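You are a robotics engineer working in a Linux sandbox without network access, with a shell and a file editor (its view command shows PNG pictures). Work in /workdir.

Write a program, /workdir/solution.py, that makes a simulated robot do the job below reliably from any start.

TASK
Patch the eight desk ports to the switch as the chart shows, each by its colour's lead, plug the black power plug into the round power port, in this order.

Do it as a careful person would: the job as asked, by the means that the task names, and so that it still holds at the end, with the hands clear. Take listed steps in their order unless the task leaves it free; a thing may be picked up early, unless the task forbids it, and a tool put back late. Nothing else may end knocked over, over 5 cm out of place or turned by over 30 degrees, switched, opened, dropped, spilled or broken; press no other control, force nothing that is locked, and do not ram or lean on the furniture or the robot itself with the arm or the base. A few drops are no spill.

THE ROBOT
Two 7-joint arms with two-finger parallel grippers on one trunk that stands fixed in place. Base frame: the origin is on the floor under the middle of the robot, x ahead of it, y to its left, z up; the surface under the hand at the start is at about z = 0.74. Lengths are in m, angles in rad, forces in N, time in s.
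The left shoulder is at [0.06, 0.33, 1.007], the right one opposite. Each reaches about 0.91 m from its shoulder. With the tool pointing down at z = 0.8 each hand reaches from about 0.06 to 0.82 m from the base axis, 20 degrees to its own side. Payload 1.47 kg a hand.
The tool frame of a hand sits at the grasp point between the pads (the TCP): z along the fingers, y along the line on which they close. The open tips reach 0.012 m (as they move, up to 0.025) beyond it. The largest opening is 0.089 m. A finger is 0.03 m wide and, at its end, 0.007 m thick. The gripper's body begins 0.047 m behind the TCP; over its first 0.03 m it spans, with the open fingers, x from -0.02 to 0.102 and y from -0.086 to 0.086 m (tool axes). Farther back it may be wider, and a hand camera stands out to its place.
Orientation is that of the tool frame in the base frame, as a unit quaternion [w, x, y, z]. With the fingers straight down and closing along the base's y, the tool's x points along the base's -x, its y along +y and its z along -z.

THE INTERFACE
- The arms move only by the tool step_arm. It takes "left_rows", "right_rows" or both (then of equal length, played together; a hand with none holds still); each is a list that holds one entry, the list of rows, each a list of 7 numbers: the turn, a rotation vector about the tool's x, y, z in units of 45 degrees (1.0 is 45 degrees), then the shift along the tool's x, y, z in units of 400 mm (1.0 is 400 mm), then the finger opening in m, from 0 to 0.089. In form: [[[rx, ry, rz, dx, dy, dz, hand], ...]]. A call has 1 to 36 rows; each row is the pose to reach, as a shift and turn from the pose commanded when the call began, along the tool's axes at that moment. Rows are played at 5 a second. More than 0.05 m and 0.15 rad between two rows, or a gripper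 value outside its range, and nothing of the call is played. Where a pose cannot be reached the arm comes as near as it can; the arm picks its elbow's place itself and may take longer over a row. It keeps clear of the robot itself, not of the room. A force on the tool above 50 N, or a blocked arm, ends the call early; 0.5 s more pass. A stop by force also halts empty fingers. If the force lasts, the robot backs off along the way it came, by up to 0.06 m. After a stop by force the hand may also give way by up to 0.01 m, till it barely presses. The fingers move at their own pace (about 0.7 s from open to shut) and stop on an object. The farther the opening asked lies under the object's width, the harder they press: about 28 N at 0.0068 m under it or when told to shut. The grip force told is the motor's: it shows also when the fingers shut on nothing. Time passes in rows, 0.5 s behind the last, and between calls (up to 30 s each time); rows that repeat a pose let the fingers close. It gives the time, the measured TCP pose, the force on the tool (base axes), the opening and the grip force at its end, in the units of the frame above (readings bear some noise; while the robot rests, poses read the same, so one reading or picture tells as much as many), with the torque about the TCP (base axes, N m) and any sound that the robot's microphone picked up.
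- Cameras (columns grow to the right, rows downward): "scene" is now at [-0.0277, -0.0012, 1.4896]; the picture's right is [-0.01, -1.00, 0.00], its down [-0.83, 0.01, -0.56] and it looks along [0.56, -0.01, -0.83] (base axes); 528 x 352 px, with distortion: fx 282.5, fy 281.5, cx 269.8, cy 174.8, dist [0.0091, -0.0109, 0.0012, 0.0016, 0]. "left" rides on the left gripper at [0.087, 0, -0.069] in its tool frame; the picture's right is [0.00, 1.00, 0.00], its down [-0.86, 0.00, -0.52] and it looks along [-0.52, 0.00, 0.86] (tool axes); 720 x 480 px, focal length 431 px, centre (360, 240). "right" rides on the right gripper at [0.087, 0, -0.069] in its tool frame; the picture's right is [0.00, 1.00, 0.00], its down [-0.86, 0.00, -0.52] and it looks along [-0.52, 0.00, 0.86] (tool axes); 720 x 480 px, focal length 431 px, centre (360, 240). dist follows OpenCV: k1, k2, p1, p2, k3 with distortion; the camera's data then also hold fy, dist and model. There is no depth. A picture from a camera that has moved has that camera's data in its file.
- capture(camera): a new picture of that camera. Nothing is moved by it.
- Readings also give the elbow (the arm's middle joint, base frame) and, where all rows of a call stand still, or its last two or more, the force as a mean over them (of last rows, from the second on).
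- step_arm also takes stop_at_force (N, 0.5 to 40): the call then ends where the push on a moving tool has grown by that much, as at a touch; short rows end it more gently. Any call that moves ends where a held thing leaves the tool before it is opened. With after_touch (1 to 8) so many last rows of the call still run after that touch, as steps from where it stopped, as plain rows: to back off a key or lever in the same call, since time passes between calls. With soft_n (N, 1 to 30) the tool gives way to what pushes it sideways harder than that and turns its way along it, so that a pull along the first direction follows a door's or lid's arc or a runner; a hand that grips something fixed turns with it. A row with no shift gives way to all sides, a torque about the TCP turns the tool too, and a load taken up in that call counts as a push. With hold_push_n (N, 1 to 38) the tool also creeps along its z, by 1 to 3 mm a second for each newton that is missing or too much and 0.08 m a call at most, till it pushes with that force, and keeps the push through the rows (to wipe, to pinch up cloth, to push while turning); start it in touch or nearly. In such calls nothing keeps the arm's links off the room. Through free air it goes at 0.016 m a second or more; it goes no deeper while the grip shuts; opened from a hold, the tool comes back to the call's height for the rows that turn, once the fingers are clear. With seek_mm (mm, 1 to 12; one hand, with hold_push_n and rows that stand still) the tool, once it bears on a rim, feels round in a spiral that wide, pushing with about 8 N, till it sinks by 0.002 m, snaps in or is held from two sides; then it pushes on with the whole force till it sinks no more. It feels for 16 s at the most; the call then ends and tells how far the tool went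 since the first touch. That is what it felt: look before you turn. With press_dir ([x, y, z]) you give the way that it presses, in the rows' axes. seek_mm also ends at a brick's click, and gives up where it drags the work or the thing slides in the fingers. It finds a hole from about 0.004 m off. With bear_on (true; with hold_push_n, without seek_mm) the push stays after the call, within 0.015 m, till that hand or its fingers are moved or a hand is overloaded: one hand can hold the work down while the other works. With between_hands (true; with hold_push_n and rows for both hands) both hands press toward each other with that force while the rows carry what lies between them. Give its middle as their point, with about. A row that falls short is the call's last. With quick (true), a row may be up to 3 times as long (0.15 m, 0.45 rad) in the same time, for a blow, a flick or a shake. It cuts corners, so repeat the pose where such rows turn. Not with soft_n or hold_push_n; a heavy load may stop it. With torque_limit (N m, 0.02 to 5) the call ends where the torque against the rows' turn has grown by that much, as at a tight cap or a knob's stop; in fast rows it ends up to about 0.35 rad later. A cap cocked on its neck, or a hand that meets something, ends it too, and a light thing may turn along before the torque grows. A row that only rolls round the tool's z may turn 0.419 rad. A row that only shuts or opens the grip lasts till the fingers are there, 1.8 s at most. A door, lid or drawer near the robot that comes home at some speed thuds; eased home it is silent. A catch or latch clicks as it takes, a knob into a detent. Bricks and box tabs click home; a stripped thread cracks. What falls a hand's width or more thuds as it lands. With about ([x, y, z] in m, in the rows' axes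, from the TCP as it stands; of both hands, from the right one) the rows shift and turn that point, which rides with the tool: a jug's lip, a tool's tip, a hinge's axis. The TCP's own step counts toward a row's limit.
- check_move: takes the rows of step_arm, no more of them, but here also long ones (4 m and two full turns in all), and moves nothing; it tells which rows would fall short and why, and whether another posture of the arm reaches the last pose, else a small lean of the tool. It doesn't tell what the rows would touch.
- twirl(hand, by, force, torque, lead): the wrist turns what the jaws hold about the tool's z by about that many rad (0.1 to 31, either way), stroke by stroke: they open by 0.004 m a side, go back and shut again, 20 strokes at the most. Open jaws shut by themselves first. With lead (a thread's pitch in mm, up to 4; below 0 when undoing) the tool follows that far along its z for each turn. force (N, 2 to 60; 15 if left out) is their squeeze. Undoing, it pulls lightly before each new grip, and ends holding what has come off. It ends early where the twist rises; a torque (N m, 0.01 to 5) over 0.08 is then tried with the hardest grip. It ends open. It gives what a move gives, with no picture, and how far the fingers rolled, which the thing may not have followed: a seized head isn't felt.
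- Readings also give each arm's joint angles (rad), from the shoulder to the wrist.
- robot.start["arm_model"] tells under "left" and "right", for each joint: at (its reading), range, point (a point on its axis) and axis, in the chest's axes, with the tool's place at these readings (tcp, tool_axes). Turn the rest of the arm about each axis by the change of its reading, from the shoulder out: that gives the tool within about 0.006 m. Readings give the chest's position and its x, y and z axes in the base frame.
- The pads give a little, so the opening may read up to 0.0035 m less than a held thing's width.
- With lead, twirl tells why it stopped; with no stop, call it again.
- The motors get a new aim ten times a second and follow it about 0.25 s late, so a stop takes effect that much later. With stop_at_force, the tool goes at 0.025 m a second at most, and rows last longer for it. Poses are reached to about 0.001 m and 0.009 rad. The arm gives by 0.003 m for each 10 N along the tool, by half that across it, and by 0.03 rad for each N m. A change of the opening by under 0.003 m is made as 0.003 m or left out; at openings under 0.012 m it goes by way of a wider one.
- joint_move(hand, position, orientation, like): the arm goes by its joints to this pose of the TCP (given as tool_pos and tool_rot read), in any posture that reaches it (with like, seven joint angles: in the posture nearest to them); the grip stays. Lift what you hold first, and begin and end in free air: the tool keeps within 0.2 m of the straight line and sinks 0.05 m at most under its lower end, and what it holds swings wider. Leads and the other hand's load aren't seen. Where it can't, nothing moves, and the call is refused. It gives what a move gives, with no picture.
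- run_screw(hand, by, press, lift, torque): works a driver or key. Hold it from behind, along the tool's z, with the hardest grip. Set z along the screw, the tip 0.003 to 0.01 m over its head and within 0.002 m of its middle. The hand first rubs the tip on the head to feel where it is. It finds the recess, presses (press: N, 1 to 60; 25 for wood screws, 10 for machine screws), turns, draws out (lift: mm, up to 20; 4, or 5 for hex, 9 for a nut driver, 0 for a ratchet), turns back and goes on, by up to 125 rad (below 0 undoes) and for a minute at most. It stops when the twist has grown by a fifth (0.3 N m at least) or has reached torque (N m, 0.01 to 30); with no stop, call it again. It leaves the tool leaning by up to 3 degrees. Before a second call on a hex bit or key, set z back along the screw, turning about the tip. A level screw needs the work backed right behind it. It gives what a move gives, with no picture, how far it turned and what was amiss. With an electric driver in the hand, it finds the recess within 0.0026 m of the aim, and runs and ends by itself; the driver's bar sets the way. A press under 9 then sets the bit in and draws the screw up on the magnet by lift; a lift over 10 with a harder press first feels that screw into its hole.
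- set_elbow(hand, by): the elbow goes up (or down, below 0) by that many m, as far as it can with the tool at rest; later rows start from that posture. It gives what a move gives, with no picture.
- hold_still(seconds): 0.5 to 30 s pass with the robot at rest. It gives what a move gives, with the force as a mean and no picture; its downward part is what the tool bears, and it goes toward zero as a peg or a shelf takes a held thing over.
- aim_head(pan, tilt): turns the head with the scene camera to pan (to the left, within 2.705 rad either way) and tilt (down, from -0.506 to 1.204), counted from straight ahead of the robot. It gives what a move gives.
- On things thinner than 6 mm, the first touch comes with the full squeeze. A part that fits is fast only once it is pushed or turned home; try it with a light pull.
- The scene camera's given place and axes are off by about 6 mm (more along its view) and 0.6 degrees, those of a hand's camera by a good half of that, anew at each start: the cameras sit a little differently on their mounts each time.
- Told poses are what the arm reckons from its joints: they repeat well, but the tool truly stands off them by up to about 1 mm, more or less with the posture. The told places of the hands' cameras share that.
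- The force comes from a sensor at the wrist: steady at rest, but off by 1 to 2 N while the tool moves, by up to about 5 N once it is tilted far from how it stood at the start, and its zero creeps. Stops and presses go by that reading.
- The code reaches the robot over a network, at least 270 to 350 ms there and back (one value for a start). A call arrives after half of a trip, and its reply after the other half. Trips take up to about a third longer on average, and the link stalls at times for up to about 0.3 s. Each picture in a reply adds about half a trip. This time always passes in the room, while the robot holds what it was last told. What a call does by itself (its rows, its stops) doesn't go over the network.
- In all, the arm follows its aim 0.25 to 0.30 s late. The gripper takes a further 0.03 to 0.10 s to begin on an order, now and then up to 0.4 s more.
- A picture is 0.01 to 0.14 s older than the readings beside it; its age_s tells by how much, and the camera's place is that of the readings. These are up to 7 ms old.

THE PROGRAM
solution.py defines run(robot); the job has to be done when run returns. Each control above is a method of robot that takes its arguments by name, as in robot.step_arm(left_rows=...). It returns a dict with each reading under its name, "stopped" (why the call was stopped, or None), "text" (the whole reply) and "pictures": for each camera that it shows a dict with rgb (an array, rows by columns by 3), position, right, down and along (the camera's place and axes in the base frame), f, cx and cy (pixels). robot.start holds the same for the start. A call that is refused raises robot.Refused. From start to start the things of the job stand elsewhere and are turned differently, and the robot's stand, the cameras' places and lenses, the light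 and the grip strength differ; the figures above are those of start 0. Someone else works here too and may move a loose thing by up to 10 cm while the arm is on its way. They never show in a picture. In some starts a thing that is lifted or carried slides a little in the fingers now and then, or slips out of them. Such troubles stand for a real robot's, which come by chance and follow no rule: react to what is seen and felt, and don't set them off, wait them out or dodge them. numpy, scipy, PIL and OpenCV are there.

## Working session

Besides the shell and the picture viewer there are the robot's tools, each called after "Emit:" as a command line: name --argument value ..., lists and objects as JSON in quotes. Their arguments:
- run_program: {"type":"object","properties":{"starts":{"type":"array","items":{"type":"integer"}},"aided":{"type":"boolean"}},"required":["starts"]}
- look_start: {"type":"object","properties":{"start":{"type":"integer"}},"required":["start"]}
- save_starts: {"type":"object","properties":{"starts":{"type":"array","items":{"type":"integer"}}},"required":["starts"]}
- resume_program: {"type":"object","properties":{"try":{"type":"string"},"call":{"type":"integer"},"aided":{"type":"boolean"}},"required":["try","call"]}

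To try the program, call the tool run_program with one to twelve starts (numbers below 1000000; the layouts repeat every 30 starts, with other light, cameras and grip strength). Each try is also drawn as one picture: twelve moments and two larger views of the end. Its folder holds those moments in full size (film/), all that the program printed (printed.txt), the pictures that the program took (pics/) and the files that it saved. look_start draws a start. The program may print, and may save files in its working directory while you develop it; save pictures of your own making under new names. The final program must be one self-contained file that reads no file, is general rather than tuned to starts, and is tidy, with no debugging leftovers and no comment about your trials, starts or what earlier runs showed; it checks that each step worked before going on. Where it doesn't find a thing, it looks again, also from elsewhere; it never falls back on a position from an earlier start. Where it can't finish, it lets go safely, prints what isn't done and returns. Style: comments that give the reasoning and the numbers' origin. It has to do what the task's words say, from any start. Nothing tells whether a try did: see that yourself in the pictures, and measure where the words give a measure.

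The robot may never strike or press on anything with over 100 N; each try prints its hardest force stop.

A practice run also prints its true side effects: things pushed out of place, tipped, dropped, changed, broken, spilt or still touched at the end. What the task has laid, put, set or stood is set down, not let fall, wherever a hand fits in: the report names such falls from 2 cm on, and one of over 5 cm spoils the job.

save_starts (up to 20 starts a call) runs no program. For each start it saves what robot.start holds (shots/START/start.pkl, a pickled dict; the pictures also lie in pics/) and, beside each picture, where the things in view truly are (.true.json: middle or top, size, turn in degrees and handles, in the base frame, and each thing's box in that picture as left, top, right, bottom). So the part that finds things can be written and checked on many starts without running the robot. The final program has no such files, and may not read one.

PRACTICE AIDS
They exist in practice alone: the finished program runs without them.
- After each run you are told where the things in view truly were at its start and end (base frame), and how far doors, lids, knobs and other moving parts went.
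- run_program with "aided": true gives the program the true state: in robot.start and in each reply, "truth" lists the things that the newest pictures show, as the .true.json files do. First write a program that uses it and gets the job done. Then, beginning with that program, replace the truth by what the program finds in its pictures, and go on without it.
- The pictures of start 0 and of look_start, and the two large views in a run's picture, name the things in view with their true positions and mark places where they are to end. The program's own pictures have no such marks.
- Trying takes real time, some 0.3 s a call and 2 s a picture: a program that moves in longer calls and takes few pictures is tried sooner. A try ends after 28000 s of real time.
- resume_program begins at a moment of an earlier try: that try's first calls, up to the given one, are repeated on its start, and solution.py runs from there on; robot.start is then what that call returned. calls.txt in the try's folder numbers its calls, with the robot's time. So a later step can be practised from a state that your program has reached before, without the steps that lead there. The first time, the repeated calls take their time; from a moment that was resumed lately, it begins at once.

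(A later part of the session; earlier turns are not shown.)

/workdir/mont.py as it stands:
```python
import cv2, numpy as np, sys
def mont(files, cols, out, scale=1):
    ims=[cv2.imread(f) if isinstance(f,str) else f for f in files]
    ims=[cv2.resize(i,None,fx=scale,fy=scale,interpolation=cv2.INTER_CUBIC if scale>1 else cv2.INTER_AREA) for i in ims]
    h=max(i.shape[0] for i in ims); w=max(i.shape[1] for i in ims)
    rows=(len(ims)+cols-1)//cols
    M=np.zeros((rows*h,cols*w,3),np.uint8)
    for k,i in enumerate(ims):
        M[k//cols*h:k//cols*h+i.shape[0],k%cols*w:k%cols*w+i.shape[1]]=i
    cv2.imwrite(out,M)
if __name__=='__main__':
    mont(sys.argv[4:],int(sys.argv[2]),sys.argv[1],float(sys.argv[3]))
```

```bash
cd /workdir && sed -n 860,1300p solution.py
```

```text
            self.heard += str(self.reading.get("heard") or "")
            miss = self.pose - self.aim
            give = np.linalg.norm(self.force) / 1100  # the arm gives by up to 0.9 mm for each newton
            short = np.linalg.norm(miss[:3]) > 0.006 + give or np.abs(miss[3:]).max() > 0.07 + give
            if self.reading["stopped"] or short:
                self.aim = self.pose
                return False
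        return True

    def move(self, *ways, step=0.04, opening=None, **options):
        return self.play(self.path(ways, step), opening, **options)

    def settle(self, pose):
        """Take out what is left of a move's error before a step that needs the millimetre."""
        miss = self.pose - pose
        if np.abs(miss[:3]).max() > 0.0006 or np.abs(miss[3:]).max() > 0.012:
            self.aim = self.pose
            self.move(pose)

    def jaws(self, opening):
        self.play([self.aim], opening)

    def ways_to(self, pose):
        top = max(TRAVEL_Z, min(self.aim[2], pose[2]))
        return [at_height(self.aim, max(top, self.aim[2])), at_height(pose, max(top, pose[2])), pose]

    def travel(self, pose, opening=OPEN):
        """Go up, over and down with an empty hand; if the arm's posture hinders that, once more from rest."""
        self.aim = self.pose
        if self.move(*self.ways_to(pose), opening=opening):
            return True
        self.park()
        return self.move(*self.ways_to(pose), opening=opening)

    def park(self):
        """Rest beside the work, out of the other arm's way and in a known posture. A joint move swings wide, so
        the hand first rises and draws back; if it is refused, it is tried again from nearer by."""
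        if self.parked:
            return
        rest = stance([0.27, 0.56 * self.side, 1.05], 1.2 * self.side)
        x, y, z, w = Rotation.from_matrix(tool_frame(rest).axes).as_quat()
        self.aim = self.pose
        nearer = max(0.0, np.linalg.norm(self.aim[:2] - self.shoulder[:2]) - 0.55) * unit(self.azimuth(self.aim))
        clear = at_height(self.aim, max(self.aim[2], 0.9))
        for ways in ([clear, at_height(shifted(clear, -nearer), 1.0)], [(clear + rest) / 2], [rest]):
            self.move(*ways)
            try:
                self.reading = self.robot.joint_move(hand=self.name, position=rest[:3].tolist(),
                                                     orientation=[w, x, y, z], like=REST_JOINTS)
            except self.robot.Refused:
                continue
            self.aim = rest
            break
        self.parked = True

    def look(self):
        reply = self.robot.capture(camera=self.name)
        return View(reply["pictures"][self.name], self.error, self.width)


# ------------------------------------------------------------------------------------------------------- Grips

TIP = 0.0245  # how far the nearly shut finger tips stand beyond the TCP

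# Leans (pitch, roll) to try where an upright hand doesn't fit, the least harmful first: the hand keeps its pitch
# at the port, but a roll leaves the plug askew between the pads.
LEANS = sorted([(0, 0), (0.08, 0), (-0.08, 0), (0.15, 0), (-0.15, 0)]
               + [tuple(size * unit(way)[:2]) for size in (0.1, 0.2, 0.3) for way in np.arange(8) * np.pi / 4],
               key=lambda lean: 3 * abs(lean[0]) + 5 * abs(lean[1]))


@dataclass
class Grip:
    """A way to take hold of a lead. Costs are weights for choosing: one more handling of the lead counts about 1."""
    arm: Arm
    pose: np.ndarray
    place: Frame  # where the plug lies, in the rack frame
    opening: float
    along: float = GRIP_REAR
    aside: float = 0.0
    cost: float = 0.0
    direct: bool = False  # the plug can go to its port in this grip
    on_cable: bool = False  # the cable is pinched, to drag the plug
    slide: float = 0.0  # the shut fingers are set on the plug, to slide it this far to its left
    twin_side: float = 0.0

    def moved(self, spot):
        """The hand's pose once it has brought the plug to `spot`."""
        point = spot.out(self.place.into(self.arm.rack.into(self.pose[:3])))
        return stance(self.arm.rack.out(point), self.pose[3] + wrap(spot.yaw - self.place.yaw), *self.pose[4:])

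    @property
    def slid(self):
        return self.moved(self.place * Frame.level(0, self.slide, 0, 0))

    def holding(self, centre, heading, roll=0.0):
        """The hand's pose with the held plug's middle at `centre`. The jaws have centred and squared the plug."""
        rack = self.arm.rack
        offset = tool_frame(self.pose).into(rack.out(self.place.out(PLUG_AXIS * UP))) * [1, 0, 1]
        yaw = self.pose[3] + wrap(heading - self.place.yaw)
        pose = stance(rack.out(centre), yaw + wrap(2 * (rack.yaw + heading - yaw)) / 2, self.pose[4], roll)
        return shifted(pose, -tool_frame(pose).axes @ offset)

    def seating(self, shape, port, depth):
        """The hand's pose with the plug's nose this deep in the port."""
        return self.holding(port + [depth - shape.tip, 0, 0], 0.0)

    @property
    def in_tool(self):
        """The held plug's frame in the tool frame."""
        return tool_frame(self.holding(np.zeros(3), 0.0)).inverse() * self.arm.rack

    def allow_for(self, slip):
        """Go on as if the plug had been taken the way it now sits in the fingers."""
        lying = self.arm.rack * self.place * Frame.level(0, 0, PLUG_AXIS, 0)
        self.pose = pose_of(lying * (self.in_tool * slip).inverse(), self.pose[3])


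def grip_pose(arm, point, yaw, pitch, roll, tips, opening):
    """The pose that sets the fingers astride a point, with their lowest corner at the height `tips` over it."""
    pose = arm.at(point, yaw, pitch, roll)
    pose[2] += tips + 0.012 * abs(pitch) + (opening / 2 + 0.004) * abs(roll)
    pose[:3] -= TIP * tool_frame(pose).axes[:, 2]
    return pose


def grips_at(arm, place, offset, tips, opening, choices):
    """Poses for gripping at `offset` in `place`, with their costs: so many leans for each half turn of the wrist."""
    point = place.out(offset)
    for half_turns in range(-2, 4):
        yaw = place.yaw + np.pi * half_turns
        stretch, turn = arm.bearing(grip_pose(arm, point, yaw, 0, 0, tips, opening))
        if stretch < 0.72 and -0.6 < turn < 6.3:  # farther out no lean helps
            poses = (grip_pose(arm, point, yaw, *lean, tips, opening) for lean in LEANS)
            usable = (pose for pose in poses
                      if arm.reaches(pose) and arm.reaches(shifted(pose, 0.09 * UP)) and arm.clears(pose, opening))
            for pose in itertools.islice(usable, choices):
                yield pose, 3 * abs(pose[4]) + 5 * abs(pose[5]) + 0.3 * (half_turns % 2) + arm.strain(pose)


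def seating_strain(grip, shape, port):
    """The cost of plugging in with this grip, or None if the arm can't: before the port, in it and pushing."""
    poses = [grip.seating(shape, port + rise * UP, depth) for rise, depth in [(0, 0.02), (0.035, -0.012), (0, 0.009)]]
    if all(map(grip.arm.reaches, poses)) and grip.arm.clears(poses[-1], shape.width, between_plugs=True):
        return grip.arm.strain(poses[0])
    return None


# ----------------------------------------------------------------------------------------------------- The job

CARRY_Z = TABLE + 0.11  # a carried plug passes over the switch and its seated plugs
CLEAR_Z = TABLE + 0.16  # the finger tips are above the panel
SNAG = 10.0  # well above the sensor's error and a free lead's drag, well below what would tear or move anything
TIME_LIMIT = 6000  # about four times what the job takes


class Stuck(Exception):
    """The job can't go on."""


class Job:
    """A lead's ends are numbered: 0 goes to the switch, 1 to the desk panel. "black" is the power plug."""

    def __init__(self, robot):
        self.robot = robot
        self.arms = [Arm(robot, "left"), Arm(robot, "right")]
        self.active = self.arms[0]
        self.ports = {}  # colour -> its ports, by end
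        self.seated = set()  # of (colour, end)
        self.where = {}  # colour -> where its loose plugs were last seen or left
        self.over = collections.Counter()  # (upper, lower) -> millimetres that the one lead hides of the other
        self.afresh()

    def afresh(self):
        """Forget the troubles with the last plug: grips that failed, spots it was laid on, and how often it was
        found on its side, would not go in, or was tried at all."""
        self.failed, self.spots = [], []
        self.rolled = self.balked = self.attempts = 0

    def use(self, arm):
        """Only one arm is over the desk at a time."""
        for other in self.arms:
            if other is not arm:
                other.park()
        self.active = arm
        return arm

    def open_ends(self, colour):
        return [end for end in range(len(self.ports[colour])) if (colour, end) not in self.seated]

    def side_of(self, colour):
        """1 if the lead lies left of the rack's middle, else -1."""
        return 1 if self.where.get(colour, self.ports[colour][0])[1] > (RACK_LEFT + RACK_RIGHT) / 2 else -1

    def mark_seated(self, colour, end):
        self.seated.add((colour, end))
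        box = self.ports[colour][end] + [[-0.031, -0.007, -0.006], [0, 0.007, 0.006]]  # the plug's body and boot
        for arm in self.arms:
            arm.solids = np.vstack([arm.solids, [box]])

    # Survey

    def find_rack(self):
        """Guesses at the rack's place: from the first picture, then from new ones with the head turned."""
        yield rough_rack(View(self.robot.start["pictures"]["scene"]))[1]
        for pan in (0.0, 0.3, -0.3):
            self.active.park()
            self.robot.aim_head(pan=pan, tilt=0.9)
            yield rough_rack(View(self.robot.capture(camera="scene")["pictures"]["scene"]))[1]

    def measure_rack(self, arm, guesses):
        """Calibrate an arm on the rack. The first view is from a safe distance and mends the guess; the others
        are close and turn the hand through 1.3 rad, which tells the camera's error from the rack's place."""
        for retry, rack in enumerate(guesses):
            views = []
            for (x, y, z), yaw, pitch in [((-0.13, 0.03, 0.20), 0, 0.45), ((-0.07, 0.05, 0.12), 0, 0.6),
                                          ((-0.05, 0.06, 0.11), 0.7, 0.2), ((-0.04, 0.10, 0.11), 1.3, 0.0)]:
                pose = stance(rack.out([x - 0.01 * retry, arm.side * (y - 0.015 * retry), z]), arm.side * yaw, pitch)
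                if arm.reaches(pose):
                    (arm.move if views else self.use(arm).travel)(pose)
                    views.append(arm.look())
                    if len(views) == 1:
                        score, rack = fine_rack(views[0], rack)
                        if score < 0.5:
                            break
            fit = calibrate(views, rack) if len(views) > 2 else None
            if fit:
                arm.rack, arm.error = fit
                return [(view, arm.rack) for view in views]
        raise Stuck("the switch and the panel were not found")

    def read_chart(self, arm):
        """The lead's colour for each switch port. No colour may be off by the gap between the closest two, 0.3."""
        for place in ([-0.10, 0.22, 0.24], [-0.06, 0.17, 0.28], [-0.14, 0.27, 0.27], [-0.02, 0.22, 0.24]):
            pose = arm.at(place, 0, 0.85)
            pose[3] = max(0, arm.azimuth(pose) + 0.1)
            self.use(arm).travel(pose)
            view = arm.look()
            score, chart = find_chart(view, arm.rack)
            names, doubt = read_swatches([(view, chart)], CHART_SQUARES, grid(0, [-0.004, 0, 0.004], [-0.003, 0.003]))
            if score > 0.8 and doubt < 0.3:
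                for hand in self.arms:
                    hand.solids = np.vstack([SOLIDS, CHART_STEPS + arm.rack.into(chart.origin)])
                return names
        raise Stuck("the chart could not be read")

    def face_ports(self, side, height):
        arm = self.arms[side < 0]
        self.use(arm).travel(arm.at([-0.09, side * 0.06, height], 0, 0.5))
        return arm.look(), arm.rack

    def read_desks(self, sights):
        """The colour of the square round each desk port, from the views at hand or else from new ones."""
        closer = ([self.face_ports(side, height) for side in (1, -1)] for height in (0.15, 0.20))
        for views in itertools.chain([sights], closer):
            names, doubt = read_swatches(views, PANEL_PORTS, grid(0, [-0.0095, 0, 0.0095], [-0.0095, 0.0095]))
            if doubt < 0.3:
                return names
        raise Stuck("the colours of the desk ports could not be read")

    def plan_from(self, arm, floor=0.0, view=None):
        return Plan(view or arm.look(), arm.rack, arm.solids, floor)

    def overview(self, spot, arm=None):
        """Look down on a spot with the arm that gets nearest, and note where the leads lie and which is on top.
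        The camera looks out between the fingers, so the hand stands 0.05 short of the spot."""
        options = []
        for hand in [arm] if arm else self.arms:
            pose = hand.at([*spot, 0.22])
            pose[3] = hand.side * max(0, hand.side * hand.azimuth(pose) + 0.35)
            pose = shifted(pose, -0.05 * unit(pose[3]))
            away = np.linalg.norm(pose[:2] - hand.shoulder[:2])
            short = away - np.clip(away, 0.24, 0.64)  # the ring that an upright hand reaches at this height
            pose = shifted(pose, -short * unit(hand.azimuth(pose)))
            options.append((abs(short) + 0.03 * (hand is not self.active), hand, pose))
        _, arm, pose = min(options, key=lambda option: option[0])
        self.use(arm).travel(pose)
        view = arm.look()
        plan = self.plan_from(arm, view=view)
        for colour in LABEL:
            if not any((colour, end) in self.seated for end in (0, 1)):
                plugs = [plug.place.origin[:2] for plug in plan.plugs(colour) if plug.score > 0.7]
                if plugs:
                    self.where[colour] = np.mean(plugs, axis=0)
                for other, length in plan.lying_on(colour).items():
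                    self.over[other, colour] = max(self.over[other, colour], length)
        return plan, view

    def survey_side(self, arm):
        """Four overlapping views cover the desk on one side of the rack."""
        for x, y in [(0.06, 0.24), (0.06, 0.41), (-0.08, 0.41), (-0.08, 0.22)]:
            self.overview(np.array([x, arm.side * y - 0.015]), arm)

    def survey(self):
        left, right = self.arms
        left.park()
        right.park()
        sights = self.measure_rack(right, self.find_rack())
        self.survey_side(right)
        sights += self.measure_rack(left, [right.rack] * 3)
        chart = self.read_chart(left)
        self.survey_side(left)
        desks = self.read_desks(sights)
        self.ports = {colour: [SWITCH_PORTS[chart.index(colour)], PANEL_PORTS[desks.index(colour)]]
                      for colour in COLOURS}
        self.ports["black"] = [POWER_PORT]

    # Choosing a grip

    def search(self, colour):
        """Plans of the desk, or of the switch's top if the plug is there: first where the lead was last seen,
        then from ever farther places on both sides."""
        side = self.side_of(colour)
        spots = [np.array([x, s * y]) for s in (side, -side)
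                 for x, y in [(-0.08, 0.24), (0.1, 0.27), (-0.06, 0.03), (-0.06, 0.45), (0.1, 0.45)]]
        if colour in self.where:
            spots = sorted([self.where[colour], *spots], key=lambda spot: np.linalg.norm(spot - self.where[colour]))
        for spot in spots:
            plan, view = self.overview(spot)
            on_switch = self.plan_from(self.active, SWITCH_TOP, view)
            yield on_switch if not plan.plugs(colour) and on_switch.plugs(colour) else plan

    def next_end(self, colour, twin_side):
        """The switch comes first, unless the lead's two halves would then have to cross to reach their ports."""
        ends, ports = self.open_ends(colour), self.ports[colour]
        crossing = len(ends) == 2 and twin_side * (ports[0][1] - ports[1][1]) > 1.5 * PITCH
        return 1 if crossing else ends[0]

    def penalty(self, arm, pose):
        """A cost for repeating a grip that has failed."""
        near = [grip for grip in self.failed if np.linalg.norm(grip.pose[:3] - pose[:3]) < 0.015]
        return sum(2.0 if grip.arm is arm and abs(grip.pose[3] - pose[3]) < 0.3 else 1.0 for grip in near)

    def plug_grips(self, plan, colour, plug, port):
        """Ways to plug this one in at once, to move it (1.2 more) or to slide it free (3.2 more)."""
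        shape, room = shape_of(colour), plan.finger_room(colour, plug.place)
        if not room:
            return
        along, aside, tips, slide = room
        opening = 0.0 if slide else shape.width + 0.009  # narrow, to fit between a lead's two plugs
        for arm in self.arms:
            for pose, awkward in grips_at(arm, plug.place, [along, aside, 0], tips, opening, 7):
                cost = awkward + 10 * tips + 0.1 * (arm is not self.active) + self.penalty(arm, pose)
                grip = Grip(arm, pose, plug.place, opening, along, aside, cost + (3.2 if slide else 1.2), slide=slide)
                if not slide or arm.clears(grip.slid, opening):
                    yield grip
                strain = seating_strain(grip, shape, port) if along == GRIP_REAR else None
                if strain is not None:
                    yield replace(grip, cost=cost + strain + 10 * abs(pose[5]), direct=True)

    def cable_grips(self, plan, colour, place, trail):
        """Ways to drag the plug at `place` by its cable (2.2 more), with the finger tips all but on the desk."""
        for cost, pinch, opening, aside in sorted(plan.pinches(colour, trail), key=lambda pinch: pinch[0])[:18:3]:
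            for arm in self.arms:
                for pose, awkward in grips_at(arm, pinch, [0, aside, 0], 0.0003, opening, 1):
                    way = np.sign(np.cos(pose[3] - arm.rack.yaw - pinch.yaw))
                    yield Grip(arm, pose, place, opening, aside=way * aside, on_cable=True,
                               cost=2.2 + cost + awkward + self.penalty(arm, pose))

    def options(self, plan, colour):
        """All ways to take hold of the lead in this plan."""
        plugs, ends, side = plan.plugs(colour), self.open_ends(colour), self.side_of(colour)
        for plug in plugs:
            twin_side = plan.twin_side(colour, plug) if len(ends) == 2 else 0
            port = self.ports[colour][self.next_end(colour, twin_side)]
            # The inner plug of a pair goes first, as the outer one would be carried over its twin and twist the
            # lead. But an outer one that lies before the port is moved away first, or it would be buried.
            outer = min(plugs, key=lambda other: -side * other.place.origin[1]).place.origin
            shadowed = len(plugs) == len(ends) == 2 and outer[0] < 0 and side * (outer[1] - port[1]) < 0.05
            trail = plan.trail(colour, plug.place * Frame.level(shape_of(colour).boot, 0, 0, np.pi))
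            for grip in itertools.chain(self.plug_grips(plan, colour, plug, port),
                                        self.cable_grips(plan, colour, plug.place, trail)):
                if twin_side == -side:
                    extra = 4.0 if grip.direct else 0.0 if shadowed else 2.0
                else:
                    extra = 2.0 * shadowed
                if len(ends) == 2 and self.rolled > 2:  # the lead keeps this plug on its side: try the other
                    extra = 3.0 * (np.linalg.norm(plug.place.origin - self.spots[-1]) < 0.025)
                yield replace(grip, cost=grip.cost + (0 if grip.slide else extra), twin_side=twin_side)
        # A hidden plug is drawn out by a cable that ends near it or vanishes by the rack. Not by one that runs to
        # its seated twin, either in the switch or over the switch's front to the panel.
        exits = [[self.ports[colour][0] - [0.033, 0, 0]], grid(0, np.arange(-0.14, 0.13, 0.01), 0)]
        anchors = [plan.cells(point) for end, points in enumerate(exits) if (colour, end) in self.seated
                   for point in points]
        for trail in [way for trail in plan.trails(colour) for way in (trail, trail[::-1])]:
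            place = Frame.level(*trail[0, :2], plan.floor, np.arctan2(*(trail[0] - trail[5])[1::-1]))
            nearest = min([np.linalg.norm(plug.place.origin - place.origin) for plug in plugs], default=1.0)
            doubt = 0.5 + 8 * (nearest if len(plugs) >= len(ends) else rack_distance(trail[0]))
            doubt += 3 * (nearest < 0.03 or any(np.linalg.norm(plan.cells(trail[0]) - cell) < 18 for cell in anchors))
            for grip in self.cable_grips(plan, colour, place, trail):
                yield replace(grip, cost=grip.cost + doubt)

    def elbow_room(self, plan, colour, twins):
        """A map of the distance to the nearest thing that a plug should not be laid on. The inside of a finished
        lead's loop counts too: a plug laid there would have to be fetched from under it."""
        others = ((plan.things(colour) > 0) & (plan.labels != LABEL[colour]) | ~plan.seen).astype(np.uint8)
        for twin in twins:
            plan.fill(others, plan.outline([-0.02, -0.007, 0], [0.023, 0.007, 0.012], twin), 1)
        for name in COLOURS:
            if not self.open_ends(name):
                middle = plan.cells(np.mean(self.ports[name], axis=0) * [1, 1, 0])
                loop = np.argwhere(plan.things(colour) & (plan.labels == LABEL[name]))[:, ::-1]
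                loop = loop[np.linalg.norm(loop - middle, axis=1) < 0.24 / plan.CELL]  # about half a lead's length
                plan.fill(others, np.vstack([middle, loop]), 1)
        return ndimage.distance_transform_edt(others == 0).astype(np.float32) * plan.CELL

    def staging(self, plan, grip, colour, port):
        """A free spot to which this grip can bring the plug, and from which it can then be taken to its port."""
        arm, side, start = grip.arm, self.side_of(colour), grip.place.origin
        twins = [plug.place for plug in plan.plugs(colour) if np.linalg.norm(plug.place.origin - start) > 0.008]
        room = self.elbow_room(plan, colour, twins)
        x, y, turn = grid(np.arange(-0.11, 0.1, 0.015), np.arange(-0.45, 0.44, 0.015), [0, -0.4, 0.4, -0.8, 0.8]).T
        spots, heading = np.c_[x, y, 0 * x], grip.place.yaw + turn
        free = np.min([sample(room, plan.cells(spots + ahead * unit(heading))) for ahead in (-0.04, -0.01, 0.02)], 0)

        # Costs in metres of way. Best is a short, straight move to a place beside the rack's front corner with
        # 40 mm free all round, away from the spots that didn't serve, and without crossing the plug's twin.
        cost = (np.linalg.norm(spots - start, axis=1) + 0.7 * np.hypot(x + 0.03, y - side * 0.26) + 0.1 * np.abs(turn)
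                + 3 * np.maximum(0, 0.04 - free) + 2 * np.maximum(0, 0.2 - np.abs(y + 0.015)))
        spread = 0.14 if self.rolled else min(0.05 + 0.03 * len(self.spots), 0.17)
        for used in self.spots + ([] if grip.direct and not self.rolled else [start]):
            cost += 0.5 * np.maximum(0, 1 - np.linalg.norm(spots - used, axis=1) / spread)
        for twin in twins:
            cost += 10 * np.maximum(0, 0.025 + grip.twin_side * twin.into(spots)[:, 1]) * abs(grip.twin_side)

        # A lead with one end in must stay slack, and a loose one must stay on the desk.
        seated = [at for end, at in enumerate(self.ports[colour]) if end not in self.open_ends(colour)]
        if seated:
            free[np.linalg.norm(spots - seated[0] + [0.05, 0, 0], axis=1) > 0.33] = 0
        elif colour != "black":
            tail = spots - 0.12 * unit(heading)
            free[(tail[:, 0] < FRONT_EDGE) | (tail[:, 1] > LEFT_EDGE)] = 0

        # The gripper's body needs 0.125 from tall things and the fingers 0.04 from low ones. The spot must lie in
        # the ring (0.27 to 0.64) that an upright hand reaches, for an arm that also reaches the port.
        apart = np.linalg.norm(spots[:, None] - np.clip(spots[:, None], arm.solids[:, 0], arm.solids[:, 1]), axis=2)
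        roomy = (apart > np.where(arm.solids[:, 1, 2] > 0.1, 0.125, 0.04)).all(1)
        plain = [Grip(hand, grip_pose(hand, [GRIP_REAR, 0, 0], 0, pitch, 0, 0.0025, 0), Frame.level(0, 0, 0, 0), 0)
                 for hand in self.arms for pitch in (0, 0.08, 0.15)]
        shoulders = [way.arm.shoulder for way in plain if seating_strain(way, shape_of(colour), port) is not None]
        handy = np.any([np.abs(np.linalg.norm((arm.rack.out(spots) - shoulder)[:, :2], axis=1) - 0.455) < 0.185
```

```bash
cd /workdir && sed -n 1300,1719p solution.py
```

```text
        handy = np.any([np.abs(np.linalg.norm((arm.rack.out(spots) - shoulder)[:, :2], axis=1) - 0.455) < 0.185
                        for shoulder in shoulders], axis=0)
        for k in sorted(np.flatnonzero((free > 0.02) & roomy & handy), key=cost.__getitem__)[:300]:
            spot = Frame.level(*spots[k], heading[k])
            goal = grip.moved(spot)
            way = np.linspace(goal, grip.pose, 5 if grip.on_cable else 1, endpoint=False)
            on_desk = arm.rack.into(goal[:3])[0] > FRONT_EDGE + 0.01
            if on_desk and all(arm.reaches(pose) and arm.clears(pose, grip.opening) for pose in way):
                return spot
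        return None

    def choose(self, colour):
        """The best grip, the end that it serves and a spot to lay the plug on; three times None if there is none.
        While only poor grips are known it looks from more places, and settles for less with each."""
        wide = functools.cache(lambda: self.overview(np.array([-0.03, self.side_of(colour) * 0.28]))[0])
        options, sighted = [], False
        for count, plan in enumerate(self.search(colour)):
            if plan.plugs(colour) and not sighted:
                self.where[colour] = np.mean([plug.place.origin[:2] for plug in plan.plugs(colour)], axis=0)
                sighted = True
            options += [(grip, plan) for grip in self.options(plan, colour)]
            options = sorted(options, key=lambda option: option[0].cost)[:25]
            while options and (count >= 3 or sighted and options[0][0].cost < 4.5 + count):
                grip, seen = options.pop(0)
                end = self.next_end(colour, grip.twin_side)
                spot = None if self.rolled or seen.floor else self.staging(seen, grip, colour, self.ports[colour][end])
                if spot is None and (self.rolled or not (grip.direct or grip.slide)):
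                    spot = self.staging(wide(), grip, colour, self.ports[colour][end])
                if spot or grip.direct or grip.slide:
                    return grip, end, spot or grip.place
        return None, None, None

    # Handling a lead

    def second_look(self, grip, colour, port):
        """The grip made exact from right above it; None if the lead isn't there any more."""
        arm = grip.arm
        plan = self.plan_from(arm, grip.place.origin[2])
        if grip.on_cable:
            tips = arm.rack.into(tool_frame(grip.pose).out([0, 0, TIP]))
            heading = grip.pose[3] - arm.rack.yaw
            expected = tips - grip.aside * unit(heading + np.pi / 2)
            pinch, cover = plan.on_cable(colour, expected, heading + np.arange(-0.5, 0.51, 0.1), 0.025)
            dx, dy, _ = arm.rack.axes @ (pinch.origin - expected)
            pose = grip.pose + [dx, dy, 0, wrap(pinch.yaw - heading), 0, 0]
            usable = cover > 0.45 and arm.clears(shifted(pose, 0.003 * UP), grip.opening - 0.004)
            return replace(grip, pose=pose) if usable else None

        def change(new):
            return np.linalg.norm(new.pose[:3] - grip.pose[:3]) + 0.05 * np.abs(new.pose[3:] - grip.pose[3:]).sum()

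        options = [new for plug in plan.plugs(colour) if plan.shows(colour, plug.place)
                   for new in self.plug_grips(plan, colour, plug, port)
                   if new.arm is arm and (grip.direct or not new.direct)]
        new = min(options, key=lambda option: change(option) + 0.004 * option.cost, default=None)
        return new if new and change(new) < 0.03 else None

    def take(self, grip, colour, port):
        """Carry out the grip. Gives it as it was made, or None if nothing is held."""
        arm = self.use(grip.arm)
        for _ in range(3):  # till the camera looks from where the hand will go down
            hover = shifted(grip.pose, 0.1 * UP)
            if not arm.travel(hover, OPEN if arm.clears(hover, OPEN) else 0.04):
                return None
            grip, first = self.second_look(grip, colour, port), grip
            if grip is None:
                return None
            if np.linalg.norm(grip.pose[:3] - first.pose[:3]) < 0.012:
                break
        arm.move(shifted(grip.pose, 0.1 * UP), opening=grip.opening)
        above = shifted(grip.pose, 0.016 * UP)  # the tips are just over the plug
        if not arm.move(above, step=0.01, stop_at_force=SNAG):
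            return None
        arm.settle(above)
        arm.move(grip.pose, step=0.004, stop_at_force=8)
        if arm.pose[2] > grip.pose[2] + (0.007 if grip.on_cable else 0.004):  # a finger stands on something
            return None
        if grip.slide:  # two seconds to creep into touch; the pads hold the plug better than the desk does
            arm.play([arm.aim] * 10 + arm.path([at_height(grip.slid, arm.aim[2])], 0.003), hold_push_n=4)
            arm.aim = arm.pose
            arm.move(shifted(arm.aim, 0.03 * UP))
            return None
        arm.jaws(0.0)
        return None if arm.empty else replace(grip, pose=arm.pose)

    def drag(self, grip, spot):
        """Pull a pinched cable along low over the desk, and higher where it snags."""
        arm, goal = grip.arm, grip.moved(spot)
        for lift in (0.005, 0.04, 0.08):
            done = arm.move(*(at_height(pose, goal[2] + lift) for pose in (arm.aim, goal)), step=0.01, stop_at_force=6)
            if done or arm.empty:
                break
        if lift > 0.005 and not arm.empty:
            arm.move(at_height(arm.aim, goal[2] + 0.005), step=0.01, stop_at_force=6)
        return done

    def carry(self, arm, goal, side):
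        """Carry a plug. Between the rack's side and its front it goes round the corner, lest the lead catch."""
        here, there = arm.rack.into(arm.aim[:3]), arm.rack.into(goal[:3])
        top = max(CARRY_Z, goal[2], arm.aim[2] + 0.01)
        ways = [at_height(arm.aim, top), at_height(goal, top), goal]
        edge = RACK_LEFT + 0.07 if side > 0 else RACK_RIGHT - 0.07
        beside, across = sorted([here, there], key=lambda point: -side * point[1])
        if side * beside[1] > side * edge - 0.06 > side * across[1]:
            corner = arm.at([-0.06, side * min(side * edge, side * beside[1]), 0])
            corner[3:] = goal[3:] + (0.3 if beside is here else 0.7) * (arm.aim[3:] - goal[3:])
            ways.insert(1, at_height(corner, top))
        return arm.move(*ways, step=0.025, stop_at_force=SNAG)

    def put_down(self, grip, goal, side):
        """Lower the plug at the goal or, if the lead holds it back, where it was taken."""
        arm = grip.arm
        for pose in (goal, grip.pose):
            if not arm.empty and self.carry(arm, shifted(pose, 0.015 * UP), side):
                break
        if not arm.empty:
            arm.move(at_height(arm.aim, pose[2]), step=0.004, stop_at_force=8)

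    def let_go(self, arm, opening):
        """Open and rise. If a lead hangs on a finger, give way to its pull, turn and work the jaws to shed it."""
        arm.jaws(opening)
        for count in range(12):
            slack = arm.force
            clear = at_height(arm.aim, max(arm.aim[2] + 0.03, CLEAR_Z))
            if arm.move(clear, step=0.02, stop_at_force=SNAG * (1 + count // 4)):
                return
            if not arm.reading["stopped"] and arm.pose[2] > CARRY_Z:  # nothing pulls: a joint is at its end
                arm.park()
                return
            pull = (arm.force - slack) * [1, 1, 0]
            arm.move(shifted(arm.aim, 0.02 * pull / max(np.linalg.norm(pull), 1)), step=0.01, stop_at_force=SNAG)
            other = arm.aim + [0, 0, 0, 0.8 * (-1) ** (count // 2), 0, 0] if count % 2 else arm.aim
            wide = (0.045, 0.0, OPEN)[count % 3]
            if count > 1 and arm.reaches(other) and arm.clears(other, wide):
                arm.move(other, opening=wide, stop_at_force=SNAG)
        raise Stuck(f"the {arm.name} hand is caught in a lead")

    def square_up(self, grip, shape, port, way):
        """Grip a plug that lies askew again with the hand rolled, either way: the jaws take the nearest two faces."""
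        arm, first, opening = grip.arm, grip, 0.022
        for roll in (0.45 * way, -0.45 * way):
            point, yaw = first.place.out([first.along, 0, 0]), first.pose[3] - arm.rack.yaw
            pose = grip_pose(arm, point, yaw, first.pose[4], roll, 0.001, opening)
            if not shape.fits(arm.width) and arm.reaches(pose) and arm.clears(pose, opening):
                arm.jaws(opening)
                arm.move(shifted(first.pose, 0.003 * UP), pose, step=0.006, stop_at_force=8)
                arm.jaws(0.0)
                grip = replace(grip, pose=arm.pose, place=first.place * Frame.level(0, 0, 0.002, 0))
        return replace(grip, direct=grip.direct and seating_strain(grip, shape, port) is not None)

    def tipping(self, grip, spot, way):
        """A pose for laying down a plug held on its side, rolled past its tipping point (0.7 rad) if the arm can,
        so that it settles flat. The lower finger is then just over the desk."""
        arm = grip.arm
        for roll in (0.9 * way, 0.6 * way):
            pose = grip.holding(spot.out(0.023 * UP), spot.yaw, roll)
            if arm.reaches(pose) and arm.clears(pose, 0.03) and arm.can_follow(at_height(pose, CARRY_Z), pose):
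                return pose
        return grip.holding(spot.out((PLUG_AXIS + 0.002) * UP), spot.yaw)

    def shake_out(self, arm, twirl):
        """Lift the lead till it is taut, so that it sheds its twists and crossings; `twirl` adds a half turn."""
        level = at_height(arm.aim * [1, 1, 1, 1, 1, 0], CARRY_Z)
        higher = [shifted(level, rise * UP) for rise in np.arange(0.02, 0.25, 0.02)]
        rising = list(itertools.takewhile(arm.reaches, higher))
        if arm.move(at_height(arm.aim, CARRY_Z), level, step=0.02, stop_at_force=6) and rising:
            arm.move(*rising, step=0.01, stop_at_force=4)
            high = shifted(arm.aim, -0.03 * UP)
            turned = high + [0, 0, 0, arm.side * np.pi * (1 if arm.bearing(high)[1] < 2.9 else -1), 0, 0]
            if twirl and arm.reaches(turned):
                arm.move(high, turned, at_height(turned, CARRY_Z), at_height(high, CARRY_Z), step=0.02, stop_at_force=6)
            arm.move(at_height(high, CARRY_Z), step=0.02, stop_at_force=6)

    # Plugging in

    def poise(self, grip, colour, port, sweep, side, keen):
        """Bring the plug before and above its port, and see how it sits in the fingers, as the lead's drag may have
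        shifted it. `keen` acts on weaker evidence. The black plug doesn't show against the black fingers."""
        arm, shape = grip.arm, shape_of(colour)
        for _ in range(3):
            hover = grip.seating(shape, port + [0, sweep, 0.035], -0.012)
            if not arm.can_follow(at_height(arm.aim, max(arm.aim[2], CARRY_Z)), hover,
                                  grip.seating(shape, port, 0), grip.seating(shape, port, 0.015)):
                return False
            if not self.carry(arm, hover, side):
                return False
            if shape is POWER_PLUG:
                return True
            if arm.width > shape.width + 0.0003:  # the pads make a plug read less, so a cable has slipped in too
                return False
            slip, evidence = slip_in_hand(arm.look(), arm.frame * grip.in_tool, colour)
            if slip is None:
                return False
            if evidence < (0.03 if keen else 0.1):
                return True
            grip.allow_for(slip)
            keen = False
            if seating_strain(grip, shape, port) is None:
                return False
        return False

    def feel_for_port(self, arm, nose, shape):
        """Aim the nose 5.5 mm into the port, and if need be round it. Entering takes up to 7 N, while the face
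        resists with 8 N and more. Gives the pose in which the plug will be home, or None."""
        felt = []
        for dy, dz in [(0, 0), (0, 0.0025), (0.002, 0), (-0.002, 0), (0, -0.0025)]:
            if dy or dz:
                arm.move(nose(-0.004, dy, dz))
            rest = arm.force
            if not arm.move(nose(0.0055, dy, dz), step=0.004) or arm.empty:
                return None
            felt.append(((rest - arm.force)[0], dy, dz))
            if felt[-1][0] < 7.5 or "snap" in arm.heard:
                return nose(shape.tip - shape.front, dy, dz)
            arm.move(nose(-0.004, dy, dz))
        push, dy, dz = min(felt)
        if shape is POWER_PLUG and push < 13:  # its pin is shorter, so the probe may already feel the catch
            arm.move(nose(-0.004, dy, dz))
            return nose(shape.tip - shape.front, dy, dz)
        return None

    def ease(self, arm):
        """Take the load off the plug by aiming where the hand is; a tenth more makes up for the arm's friction."""
        arm.move(shifted(arm.aim, (arm.pose[:3] - arm.aim[:3]) * 1.1))

    def press(self, arm, home, rest):
        """Push ever harder till the latch snaps, and tell whether it has.

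        The arm gives some 0.65 mm for each newton, so the push is set by aiming beyond home; the aim also rises
        against the hand's sag and yields to side loads. It goes a little past the 35 N that a push fit may take,
        and stays under the robot's stop at 50 N. A hand that gets past home or off the axis has missed the port.
        """
        ahead, aside, beyond = arm.rack.axes[:, 0], np.zeros(3), 0.005
        while beyond < 0.036 and not arm.empty and "snap" not in arm.heard:
            arm.move(shifted(home, beyond * (ahead + 0.15 * UP) + aside), step=0.004)
            load = arm.force - rest
            push = -load @ ahead
            past, *off_axis = (arm.pose - home)[:3] @ arm.rack.axes
            if arm.reading["stopped"] or push > 39 or past > 0.005 or np.hypot(*off_axis) > 0.0038:
                break
            aside += (load + push * ahead) / 5000
            beyond += min(0.005, (44 - push) / 2000)
        if "snap" not in arm.heard:
            self.ease(arm)
        if "snap" in arm.heard:
            # The latch takes 4 mm short of home, perhaps just as a push ends. Some 15 N see the plug right in.
            arm.move(shifted(arm.aim, arm.pose[:3] - arm.aim[:3] + 0.010 * ahead), step=0.004)
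            self.ease(arm)
        return "snap" in arm.heard

    def is_caught(self, arm, home):
        """Is the nose inside the port? Then it resists a wiggle of 2.5 mm, where one on the face would slide."""
        across = arm.rack.axes[:, 1]
        if arm.empty or np.linalg.norm((home - arm.pose)[:3]) > 0.008:
            return False
        here, forces = arm.aim, []
        for aside in (0.0025, -0.0025, 0.0):
            arm.move(shifted(here, aside * across))
            forces.append(arm.force @ across)
        return forces[1] - forces[0] > 7

    def insert(self, grip, colour, port, side):
        """Try twice to seat the held plug. If that fails, the hand ends up drawn back above the port."""
        arm, shape = grip.arm, shape_of(colour)
        ahead, across = arm.rack.axes.T[:2]

        def nose(depth, dy=0.0, dz=0.0):  # half a millimetre high, as the lead's weight tips the plug
            return grip.seating(shape, port + [0, dy + arm.drift, dz + 0.0005], depth)

        def back_to(depth):
            return shifted(arm.aim, (nose(depth) - arm.aim)[:3] @ ahead * ahead)

        # Leads from the panel hang down before the switch. The fingers sweep them aside by coming along its face,
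        # above the seated plugs; the second time they come from the other side.
        for retry, sweep in enumerate((side * 0.06, -side * 0.04) if port[0] == 0 else (0.0, 0.0)):
            if not arm.reaches(nose(-0.012, sweep, 0.035)):
                sweep /= 3
            if not self.poise(grip, colour, port, sweep, side, keen=retry > 0):
                return False
            ways = [nose(-0.003, sweep, 0.024), nose(-0.003, 0, 0.024)] if sweep else [nose(-0.01)]
            back = 0.0
            if arm.move(*ways, nose(-0.004), step=0.012, stop_at_force=SNAG):
                arm.settle(nose(-0.004))
                arm.heard, rest = "", arm.force
                home = self.feel_for_port(arm, nose, shape)
                if home is not None and not self.press(arm, home, rest) and self.is_caught(arm, home):
                    # The plug has slid back in the fingers, which now meet the rack first: take it farther back.
                    back = 0.007
                    arm.jaws(shape.width + 0.004)
                    arm.move(shifted(arm.aim, -back * ahead), step=0.004, stop_at_force=SNAG)
                    arm.jaws(0.0)
                    self.press(arm, shifted(home, -back * ahead), rest)
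                if "snap" in arm.heard:
                    arm.drift += 0.5 * np.clip((arm.pose - nose(0))[:3] @ across, -0.002, 0.002)
                    return True
                arm.move(back_to(-0.004 - back), step=0.004)
            if arm.empty:
                break
            away = back_to(-0.012 - back)
            arm.move(away, at_height(away, nose(0, 0, 0.035)[2]), step=0.012, stop_at_force=2 * SNAG)
            if back:
                break
        return False

    def use_plug(self, grip, colour, end, spot):
        """Seat the held plug if it is held fit for that, else lay it on `spot` for a better grip."""
        arm, port, shape, side = grip.arm, self.ports[colour][end], shape_of(colour), self.side_of(colour)
        way = (-1) ** self.rolled
        if colour != "black" and not shape.fits(arm.width):
            grip = self.square_up(grip, shape, port, way)
        if arm.empty:
            return False
        if colour != "black" and not shape.fits(arm.width):
            self.rolled += 1
            self.shake_out(arm, twirl=self.rolled % 3 == 0)
            self.put_down(grip, self.tipping(grip, spot, way), side)
            return False
        if grip.direct and shape.fits(arm.width):
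            if self.insert(grip, colour, port, side):
                return True
            self.balked += 1
            if self.balked > 1 and colour != "black" and not arm.empty:  # the lead may be tangled
                if self.carry(arm, at_height(grip.moved(spot), CARRY_Z), side):
                    self.shake_out(arm, twirl=False)
        self.put_down(grip, grip.moved(spot), side)
        return False

    # The order of work

    def attempt(self, colour):
        """Handle the lead once, from a fresh look to an empty hand."""
        grip, end, spot = self.choose(colour)
        if grip is None:
            self.where.pop(colour, None)
            return
        arm = grip.arm
        held = self.take(grip, colour, self.ports[colour][end])
        if held is None or held.on_cable and not self.drag(held, spot):
            self.failed.append(grip)
        elif not held.on_cable and self.use_plug(held, colour, end, spot):
            self.let_go(arm, shape_of(colour).width + 0.005)  # any wider would press on the neighbours
            self.mark_seated(colour, end)
            self.afresh()
            return
        if held:
            self.spots.append(spot.origin)
            self.where[colour] = arm.rack.into(arm.aim[:3])[:2]
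        self.let_go(arm, grip.opening)
        arm.park()  # the handling may have left the arm in a posture for which `reaches` doesn't hold

    def free_hand(self):
        """Lower what the hand holds till it bears on something, let go and withdraw."""
        arm = self.active
        arm.aim = arm.pose
        if arm.opening == 0 and not arm.empty:
            arm.move(at_height(arm.aim, TABLE + 0.028), step=0.01, stop_at_force=5)
        if not arm.parked:
            self.let_go(arm, max(arm.width, 0.022))
            arm.park()

    def plug_in(self, colour):
        """Seat a lead's plugs. After eight attempts at one it is left till the other leads are out of its way."""
        self.afresh()
        while self.open_ends(colour) and self.attempts < 8:
            if self.active.reading["clock"] > TIME_LIMIT:
                raise Stuck("it is taking too long")
            self.attempts += 1
            try:
                self.attempt(colour)
            except self.robot.Refused:
                self.free_hand()
        self.active.park()

    def inspect(self):
        """Look at the rack from both sides; a port whose hole shows has lost its plug and is to be done again."""
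        sights = [self.face_ports(side, 0.17) for side in (-1, 1)]
        self.active.park()
        for colour, end in sorted(self.seated):
            port = self.ports[colour][end]
            if colour != "black" and any(sight_port(view, rack, port, 0.002) is not None for view, rack in sights):
                self.seated.remove((colour, end))

    def undone(self):
        return [colour for colour in LABEL if colour not in self.ports or self.open_ends(colour)]

    def patch(self):
        """Do the open leads. Those nearest to the rack's front go first, before the loops of others come to lie
        on them; and a lead waits for any that lies across it (by over half a cable's width)."""
        def rank(name):
            away = np.linalg.norm(self.where.get(name, (0.15, 0.2)) - np.array([-0.06, -0.015]))
            return away + 0.5 * sum(self.over[other, name] > self.over[name, other] + 2.5 for other in waiting)

        waiting = [colour for colour in self.undone() if colour != "black"]
        while waiting:
            colour = min(waiting, key=rank)
            waiting.remove(colour)
            self.plug_in(colour)

    def work(self):
        self.survey()
        for _ in range(4):
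            self.patch()
            self.inspect()
            if self.undone() == ["black"]:  # the power goes in last
                self.plug_in("black")
                self.inspect()
            if not self.undone():
                return


def run(robot):
    job = Job(robot)
    try:
        job.work()
    except Exception as error:  # whatever ends the work, the hand must not be left holding a lead
        print("Giving up:", error)
        with contextlib.suppress(Stuck, robot.Refused):
            job.free_hand()
    undone = ["the power plug" if colour == "black" else f"the {colour} lead" for colour in job.undone()]
    print("Not plugged in: " + ", ".join(undone) if undone else "All eight leads and the power plug are in.")
```

```bash
cd /workdir && grep -h -o "passed its limit at [0-9]* N" runs/*/trace.txt | sort | uniq -c | sort -k6 -n; echo; grep -l "passed its limit" runs/*/trace.txt; echo; grep -c '!slid' runs/02[5-9]*/trace.txt | grep -v ':0'; ls runs/029_start259; cat pv.py
```

```text
      7 passed its limit at 50 N
      1 passed its limit at 52 N
      1 passed its limit at 54 N
      1 passed its limit at 55 N
      1 passed its limit at 56 N
      1 passed its limit at 58 N
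      1 passed its limit at 59 N
      1 passed its limit at 60 N
      2 passed its limit at 64 N
      1 passed its limit at 70 N
      1 passed its limit at 71 N
      1 passed its limit at 74 N
      1 passed its limit at 76 N

runs/012_start90/trace.txt
runs/015_start37/trace.txt
runs/015_start39/trace.txt
runs/016_start48/trace.txt
runs/021_start59/trace.txt
runs/023_start0/trace.txt
runs/025_start1/trace.txt
runs/029_start259/trace.txt

runs/026_start153/trace.txt:1
runs/026_start169/trace.txt:1
runs/029_start243/trace.txt:1
runs/029_start259/trace.txt:1
runs/029_start268/trace.txt:1
calls.txt
film
film.png
pics
printed.txt
shot000.pkl
shot001.pkl
shot002.pkl
shot003.pkl
shot004.pkl
shot005.pkl
shot006.pkl
shot007.pkl
shot008.pkl
shot009.pkl
shot010.pkl
shot011.pkl
shot012.pkl
shot013.pkl
shot014.pkl
shot015.pkl
shot016.pkl
shot017.pkl
shot018.pkl
shot019.pkl
shot020.pkl
shot021.pkl
shot022.pkl
shot023.pkl
shot024.pkl
shot025.pkl
shot026.pkl
shot027.pkl
shot028.pkl
shot029.pkl
shot030.pkl
shot031.pkl
shot032.pkl
shot033.pkl
shot034.pkl
shot035.pkl
shot036.pkl
shot037.pkl
shot038.pkl
shot039.pkl
shot040.pkl
shot041.pkl
shot042.pkl
shot043.pkl
shot044.pkl
shot045.pkl
shot046.pkl
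shot047.pkl
shot048.pkl
shot049.pkl
shot050.pkl
shot051.pkl
shot052.pkl
shot053.pkl
shot054.pkl
shot055.pkl
shot056.pkl
shot057.pkl
shot058.pkl
shot059.pkl
shot060.pkl
shot061.pkl
shot062.pkl
shot063.pkl
shot064.pkl
shot065.pkl
shot066.pkl
shot067.pkl
shot068.pkl
shot069.pkl
shot070.pkl
shot071.pkl
shot072.pkl
shot073.pkl
shot074.pkl
shot075.pkl
shot076.pkl
shot077.pkl
shot078.pkl
shot079.pkl
shot080.pkl
shot081.pkl
shot082.pkl
shot083.pkl
shot084.pkl
shot085.pkl
shot086.pkl
shot087.pkl
shot088.pkl
shot089.pkl
shot090.pkl
shot091.pkl
shot092.pkl
shot093.pkl
shot094.pkl
shot095.pkl
shot096.pkl
shot097.pkl
shot098.pkl
shot099.pkl
shot100.pkl
shot101.pkl
shot102.pkl
shot103.pkl
solution.py
trace.txt
import sys,glob,cv2,numpy as np,json
sys.path.insert(0,'/workdir')
from mont import mont
run,cols,scale=sys.argv[1],int(sys.argv[2]),float(sys.argv[3]); lo,hi=int(sys.argv[4]),int(sys.argv[5]); ims=[]
fs=sorted(glob.glob(f'/workdir/runs/{run}/pics/*.png'),key=lambda f:int(f.split('/')[-1].split('_')[0]))
for f in fs:
    n=int(f.split('/')[-1].split('_')[0])
    if lo<=n<=hi and 'scene' not in f:
        im=cv2.imread(f)[::-1,::-1].copy(); im=np.clip(im*min(2.0,150/np.median(im)),0,255).astype(np.uint8)
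        cv2.putText(im,f.split('/')[-1][:-4],(5,40),0,1.3,(0,255,255),3); ims.append(im)
print(len(ims)); mont(ims,cols,'/workdir/v/a.png',scale)
```

```bash
cd /workdir && for r in runs/029_*; do echo $r $(ls $r/pics/*.png | tail -2 | xargs -n1 basename); done; cat sh2.py
```

```text
runs/029_start243 604_right.png 608_left.png
runs/029_start244 878_right.png 882_left.png
runs/029_start245 668_right.png 672_left.png
runs/029_start249 774_right.png 778_left.png
runs/029_start253 587_right.png 591_left.png
runs/029_start255 612_right.png 616_left.png
runs/029_start258 503_right.png 507_left.png
runs/029_start259 586_right.png 590_left.png
runs/029_start261 502_right.png 507_left.png
runs/029_start263 503_right.png 507_left.png
runs/029_start267 594_right.png 598_left.png
runs/029_start268 510_right.png 515_left.png
import sys
exec(open('/workdir/dev/lib.py').read())
cols=int(sys.argv[1]); scale=float(sys.argv[2]); ims=[]; run=None
for a in sys.argv[3:]:
    if ':' in a:
        run,a=a.split(':'); run=sorted(glob.glob(f'/workdir/runs/*_start{run}/shot020.pkl'))[-1].split('/')[-2] if '_' not in run else run
    crop=a.endswith('c'); n=int(a.rstrip('c'))
    im=shot(run,n)['bgr'][::-1,::-1].copy()
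    im=np.clip(im*min(2.0,150/np.median(im)),0,255).astype(np.uint8)
    if crop: im=cv2.resize(im[100:340,180:540],None,fx=2,fy=2,interpolation=cv2.INTER_CUBIC)
    cv2.putText(im,run.split('start')[1]+':'+str(n),(5,30),0,1,(0,255,255),2); ims.append(im)
mont(ims,cols,'/workdir/v/a.png',scale)
```

```bash
cd /workdir && for f in $(grep -l "passed its limit" runs/*/trace.txt); do echo == $f; grep -A3 "passed its limit" $f | grep -E "passed its limit|!slid" | sed -E 's/q=\[[^]]*\]//; s/\(the readings.*//; s/the force on the tool//' | cut -c1-210; done
```

```text
== runs/012_start90/trace.txt
    l t=111.3 p=[-0.0128, 0.1517, 0.0363, 2.881, -0.0012, -0.0062] miss=1.3/0.002 F=[0.2, -0.3, 0.2] w=0.0   stopped in row 1 (left hand):  passed its limit at 50 N 
== runs/015_start37/trace.txt
    l t=1001.8 p=[-0.0335, -0.1345, 0.0372, 0.5858, 0.0679, -0.1921] miss=4.3/0.004 F=[-0.5, -0.1, 1.5] w=0.0   stopped in row 1 (left hand):  passed its limit at 50 N 
== runs/015_start39/trace.txt
    l t=117.5 p=[-0.0803, 0.1543, 0.0921, -0.1805, -0.0129, -0.0353] miss=95.4/0.050 F=[4.9, -7.9, -8.3] w=0.0027   stopped in row 9 (left hand):  passed its limit at 60 N 
    l t=158.6 p=[-0.0723, 0.2017, 0.0951, -0.2328, -0.0135, -0.0398] miss=95.5/0.073 F=[1.5, -9.7, -5.9] w=0.0027   stopped in row 10 (left hand):  passed its limit at 56 N 
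    l t=1006.5 p=[-0.0265, 0.1906, 0.1677, 2.558, 0.0487, -0.0439] miss=70.1/2.173 F=[9.1, -3.5, -9.3] w=0.0813   stopped in row 13 (left hand):  passed its limit at 58 N 
    l t=1008.9 p=[-0.0192, 0.1815, 0.1846, 2.5883, 0.0865, -0.0629] miss=76.4/0.038 F=[10.6, -3.3, -13.6] w=0.0808   stopped in row 3 (left hand):  passed its limit at 76 N 
    l t=1010.5 p=[-0.0283, 0.193, 0.1803, 2.5107, 0.1293, -0.0864] miss=362.1/1.311 F=[23.9, -7.4, -22.7] w=0.0793   stopped (left hand):  passed its limit at 70 N 
    l t=1012.4 p=[0.0726, 0.2605, 0.1327, 2.1122, 0.0895, 0.0001] miss=182.7/1.727 F=[-4.2, -19.1, 4.1] w=0.0892   stopped in row 6 (left hand):  passed its limit at 54 N 
== runs/016_start48/trace.txt
    l t=831.6 p=[-0.0497, 0.1027, 0.0346, 0.8526, 0.0541, -0.1962] miss=2.4/0.004 F=[-1.8, -0.6, 5.7] w=0.014   stopped in row 1 (left hand):  passed its limit at 55 N 
== runs/021_start59/trace.txt
    l t=1945.5 p=[-0.0922, -0.0885, 0.1655, 2.4281, 0.1246, 0.0443] miss=95.6/0.082 F=[4.5, 0.2, -11.7] w=0.0164   stopped in row 4 (left hand):  passed its limit at 59 N 
    l t=1947.2 p=[-0.0866, -0.0312, 0.1748, 2.2624, 0.1769, 0.0856] miss=550.7/1.062 F=[8.8, -10.0, -35.4] w=0.0164   stopped (left hand):  passed its limit at 74 N 
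    l t=1950.8 p=[-0.132, -0.0691, 0.1528, 1.0657, 0.1351, 0.1932] miss=136.5/1.066 F=[9.9, 3.8, -9.1] w=0.0875   stopped in row 14 (left hand):  passed its limit at 52 N 
    l t=1953.2 p=[-0.1323, -0.0537, 0.1606, 1.0843, 0.1603, 0.2536] miss=100.6/0.060 F=[8.2, 1.0, -9.3] w=0.0886   stopped in row 4 (left hand):  passed its limit at 64 N 
    l t=1954.8 p=[-0.1275, -0.0101, 0.1718, 1.0271, 0.1438, 0.2865] miss=515.9/0.287 F=[-6.0, -10.8, -3.3] w=0.0851   stopped (left hand):  passed its limit at 71 N 
== runs/023_start0/trace.txt
    r t=99.6 p=[-0.0407, -0.3698, 0.0363, -2.7531, -0.0008, -0.0039] miss=11.9/0.002 F=[-0.9, 0.3, 1.8] w=0.0   stopped in row 5 (right hand):  passed its limit at 64 N 
== runs/025_start1/trace.txt
    r t=354.5 p=[-0.069, -0.3848, 0.0357, -3.3258, -0.0024, 0.0038] miss=7.8/0.005 F=[-0.7, 0.6, 0.4] w=0.0   stopped in row 18 (right hand):  passed its limit at 50 N 
RES    0.7756 [-0.7  0.6  0.4] stopped in row 18 (right hand):  passed its limit at 50 N 
    r t=430.4 p=[-0.0628, -0.3718, 0.0354, -3.2777, -0.0019, -0.0021] miss=5.0/0.003 F=[-1.0, 1.2, 1.8] w=0.0   stopped in row 18 (right hand):  passed its limit at 50 N 
RES    0.7753 [-1.   1.2  1.8] stopped in row 18 (right hand):  passed its limit at 50 N 
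== runs/029_start259/trace.txt
    l t=491.6 p=[-0.0421, 0.1739, 0.0366, 1.04, -0.0012, -0.0062] miss=3.1/0.006 F=[-0.8, -0.3, 0.7] w=0.0   stopped in row 17 (left hand):  passed its limit at 50 N 
   !slid
```

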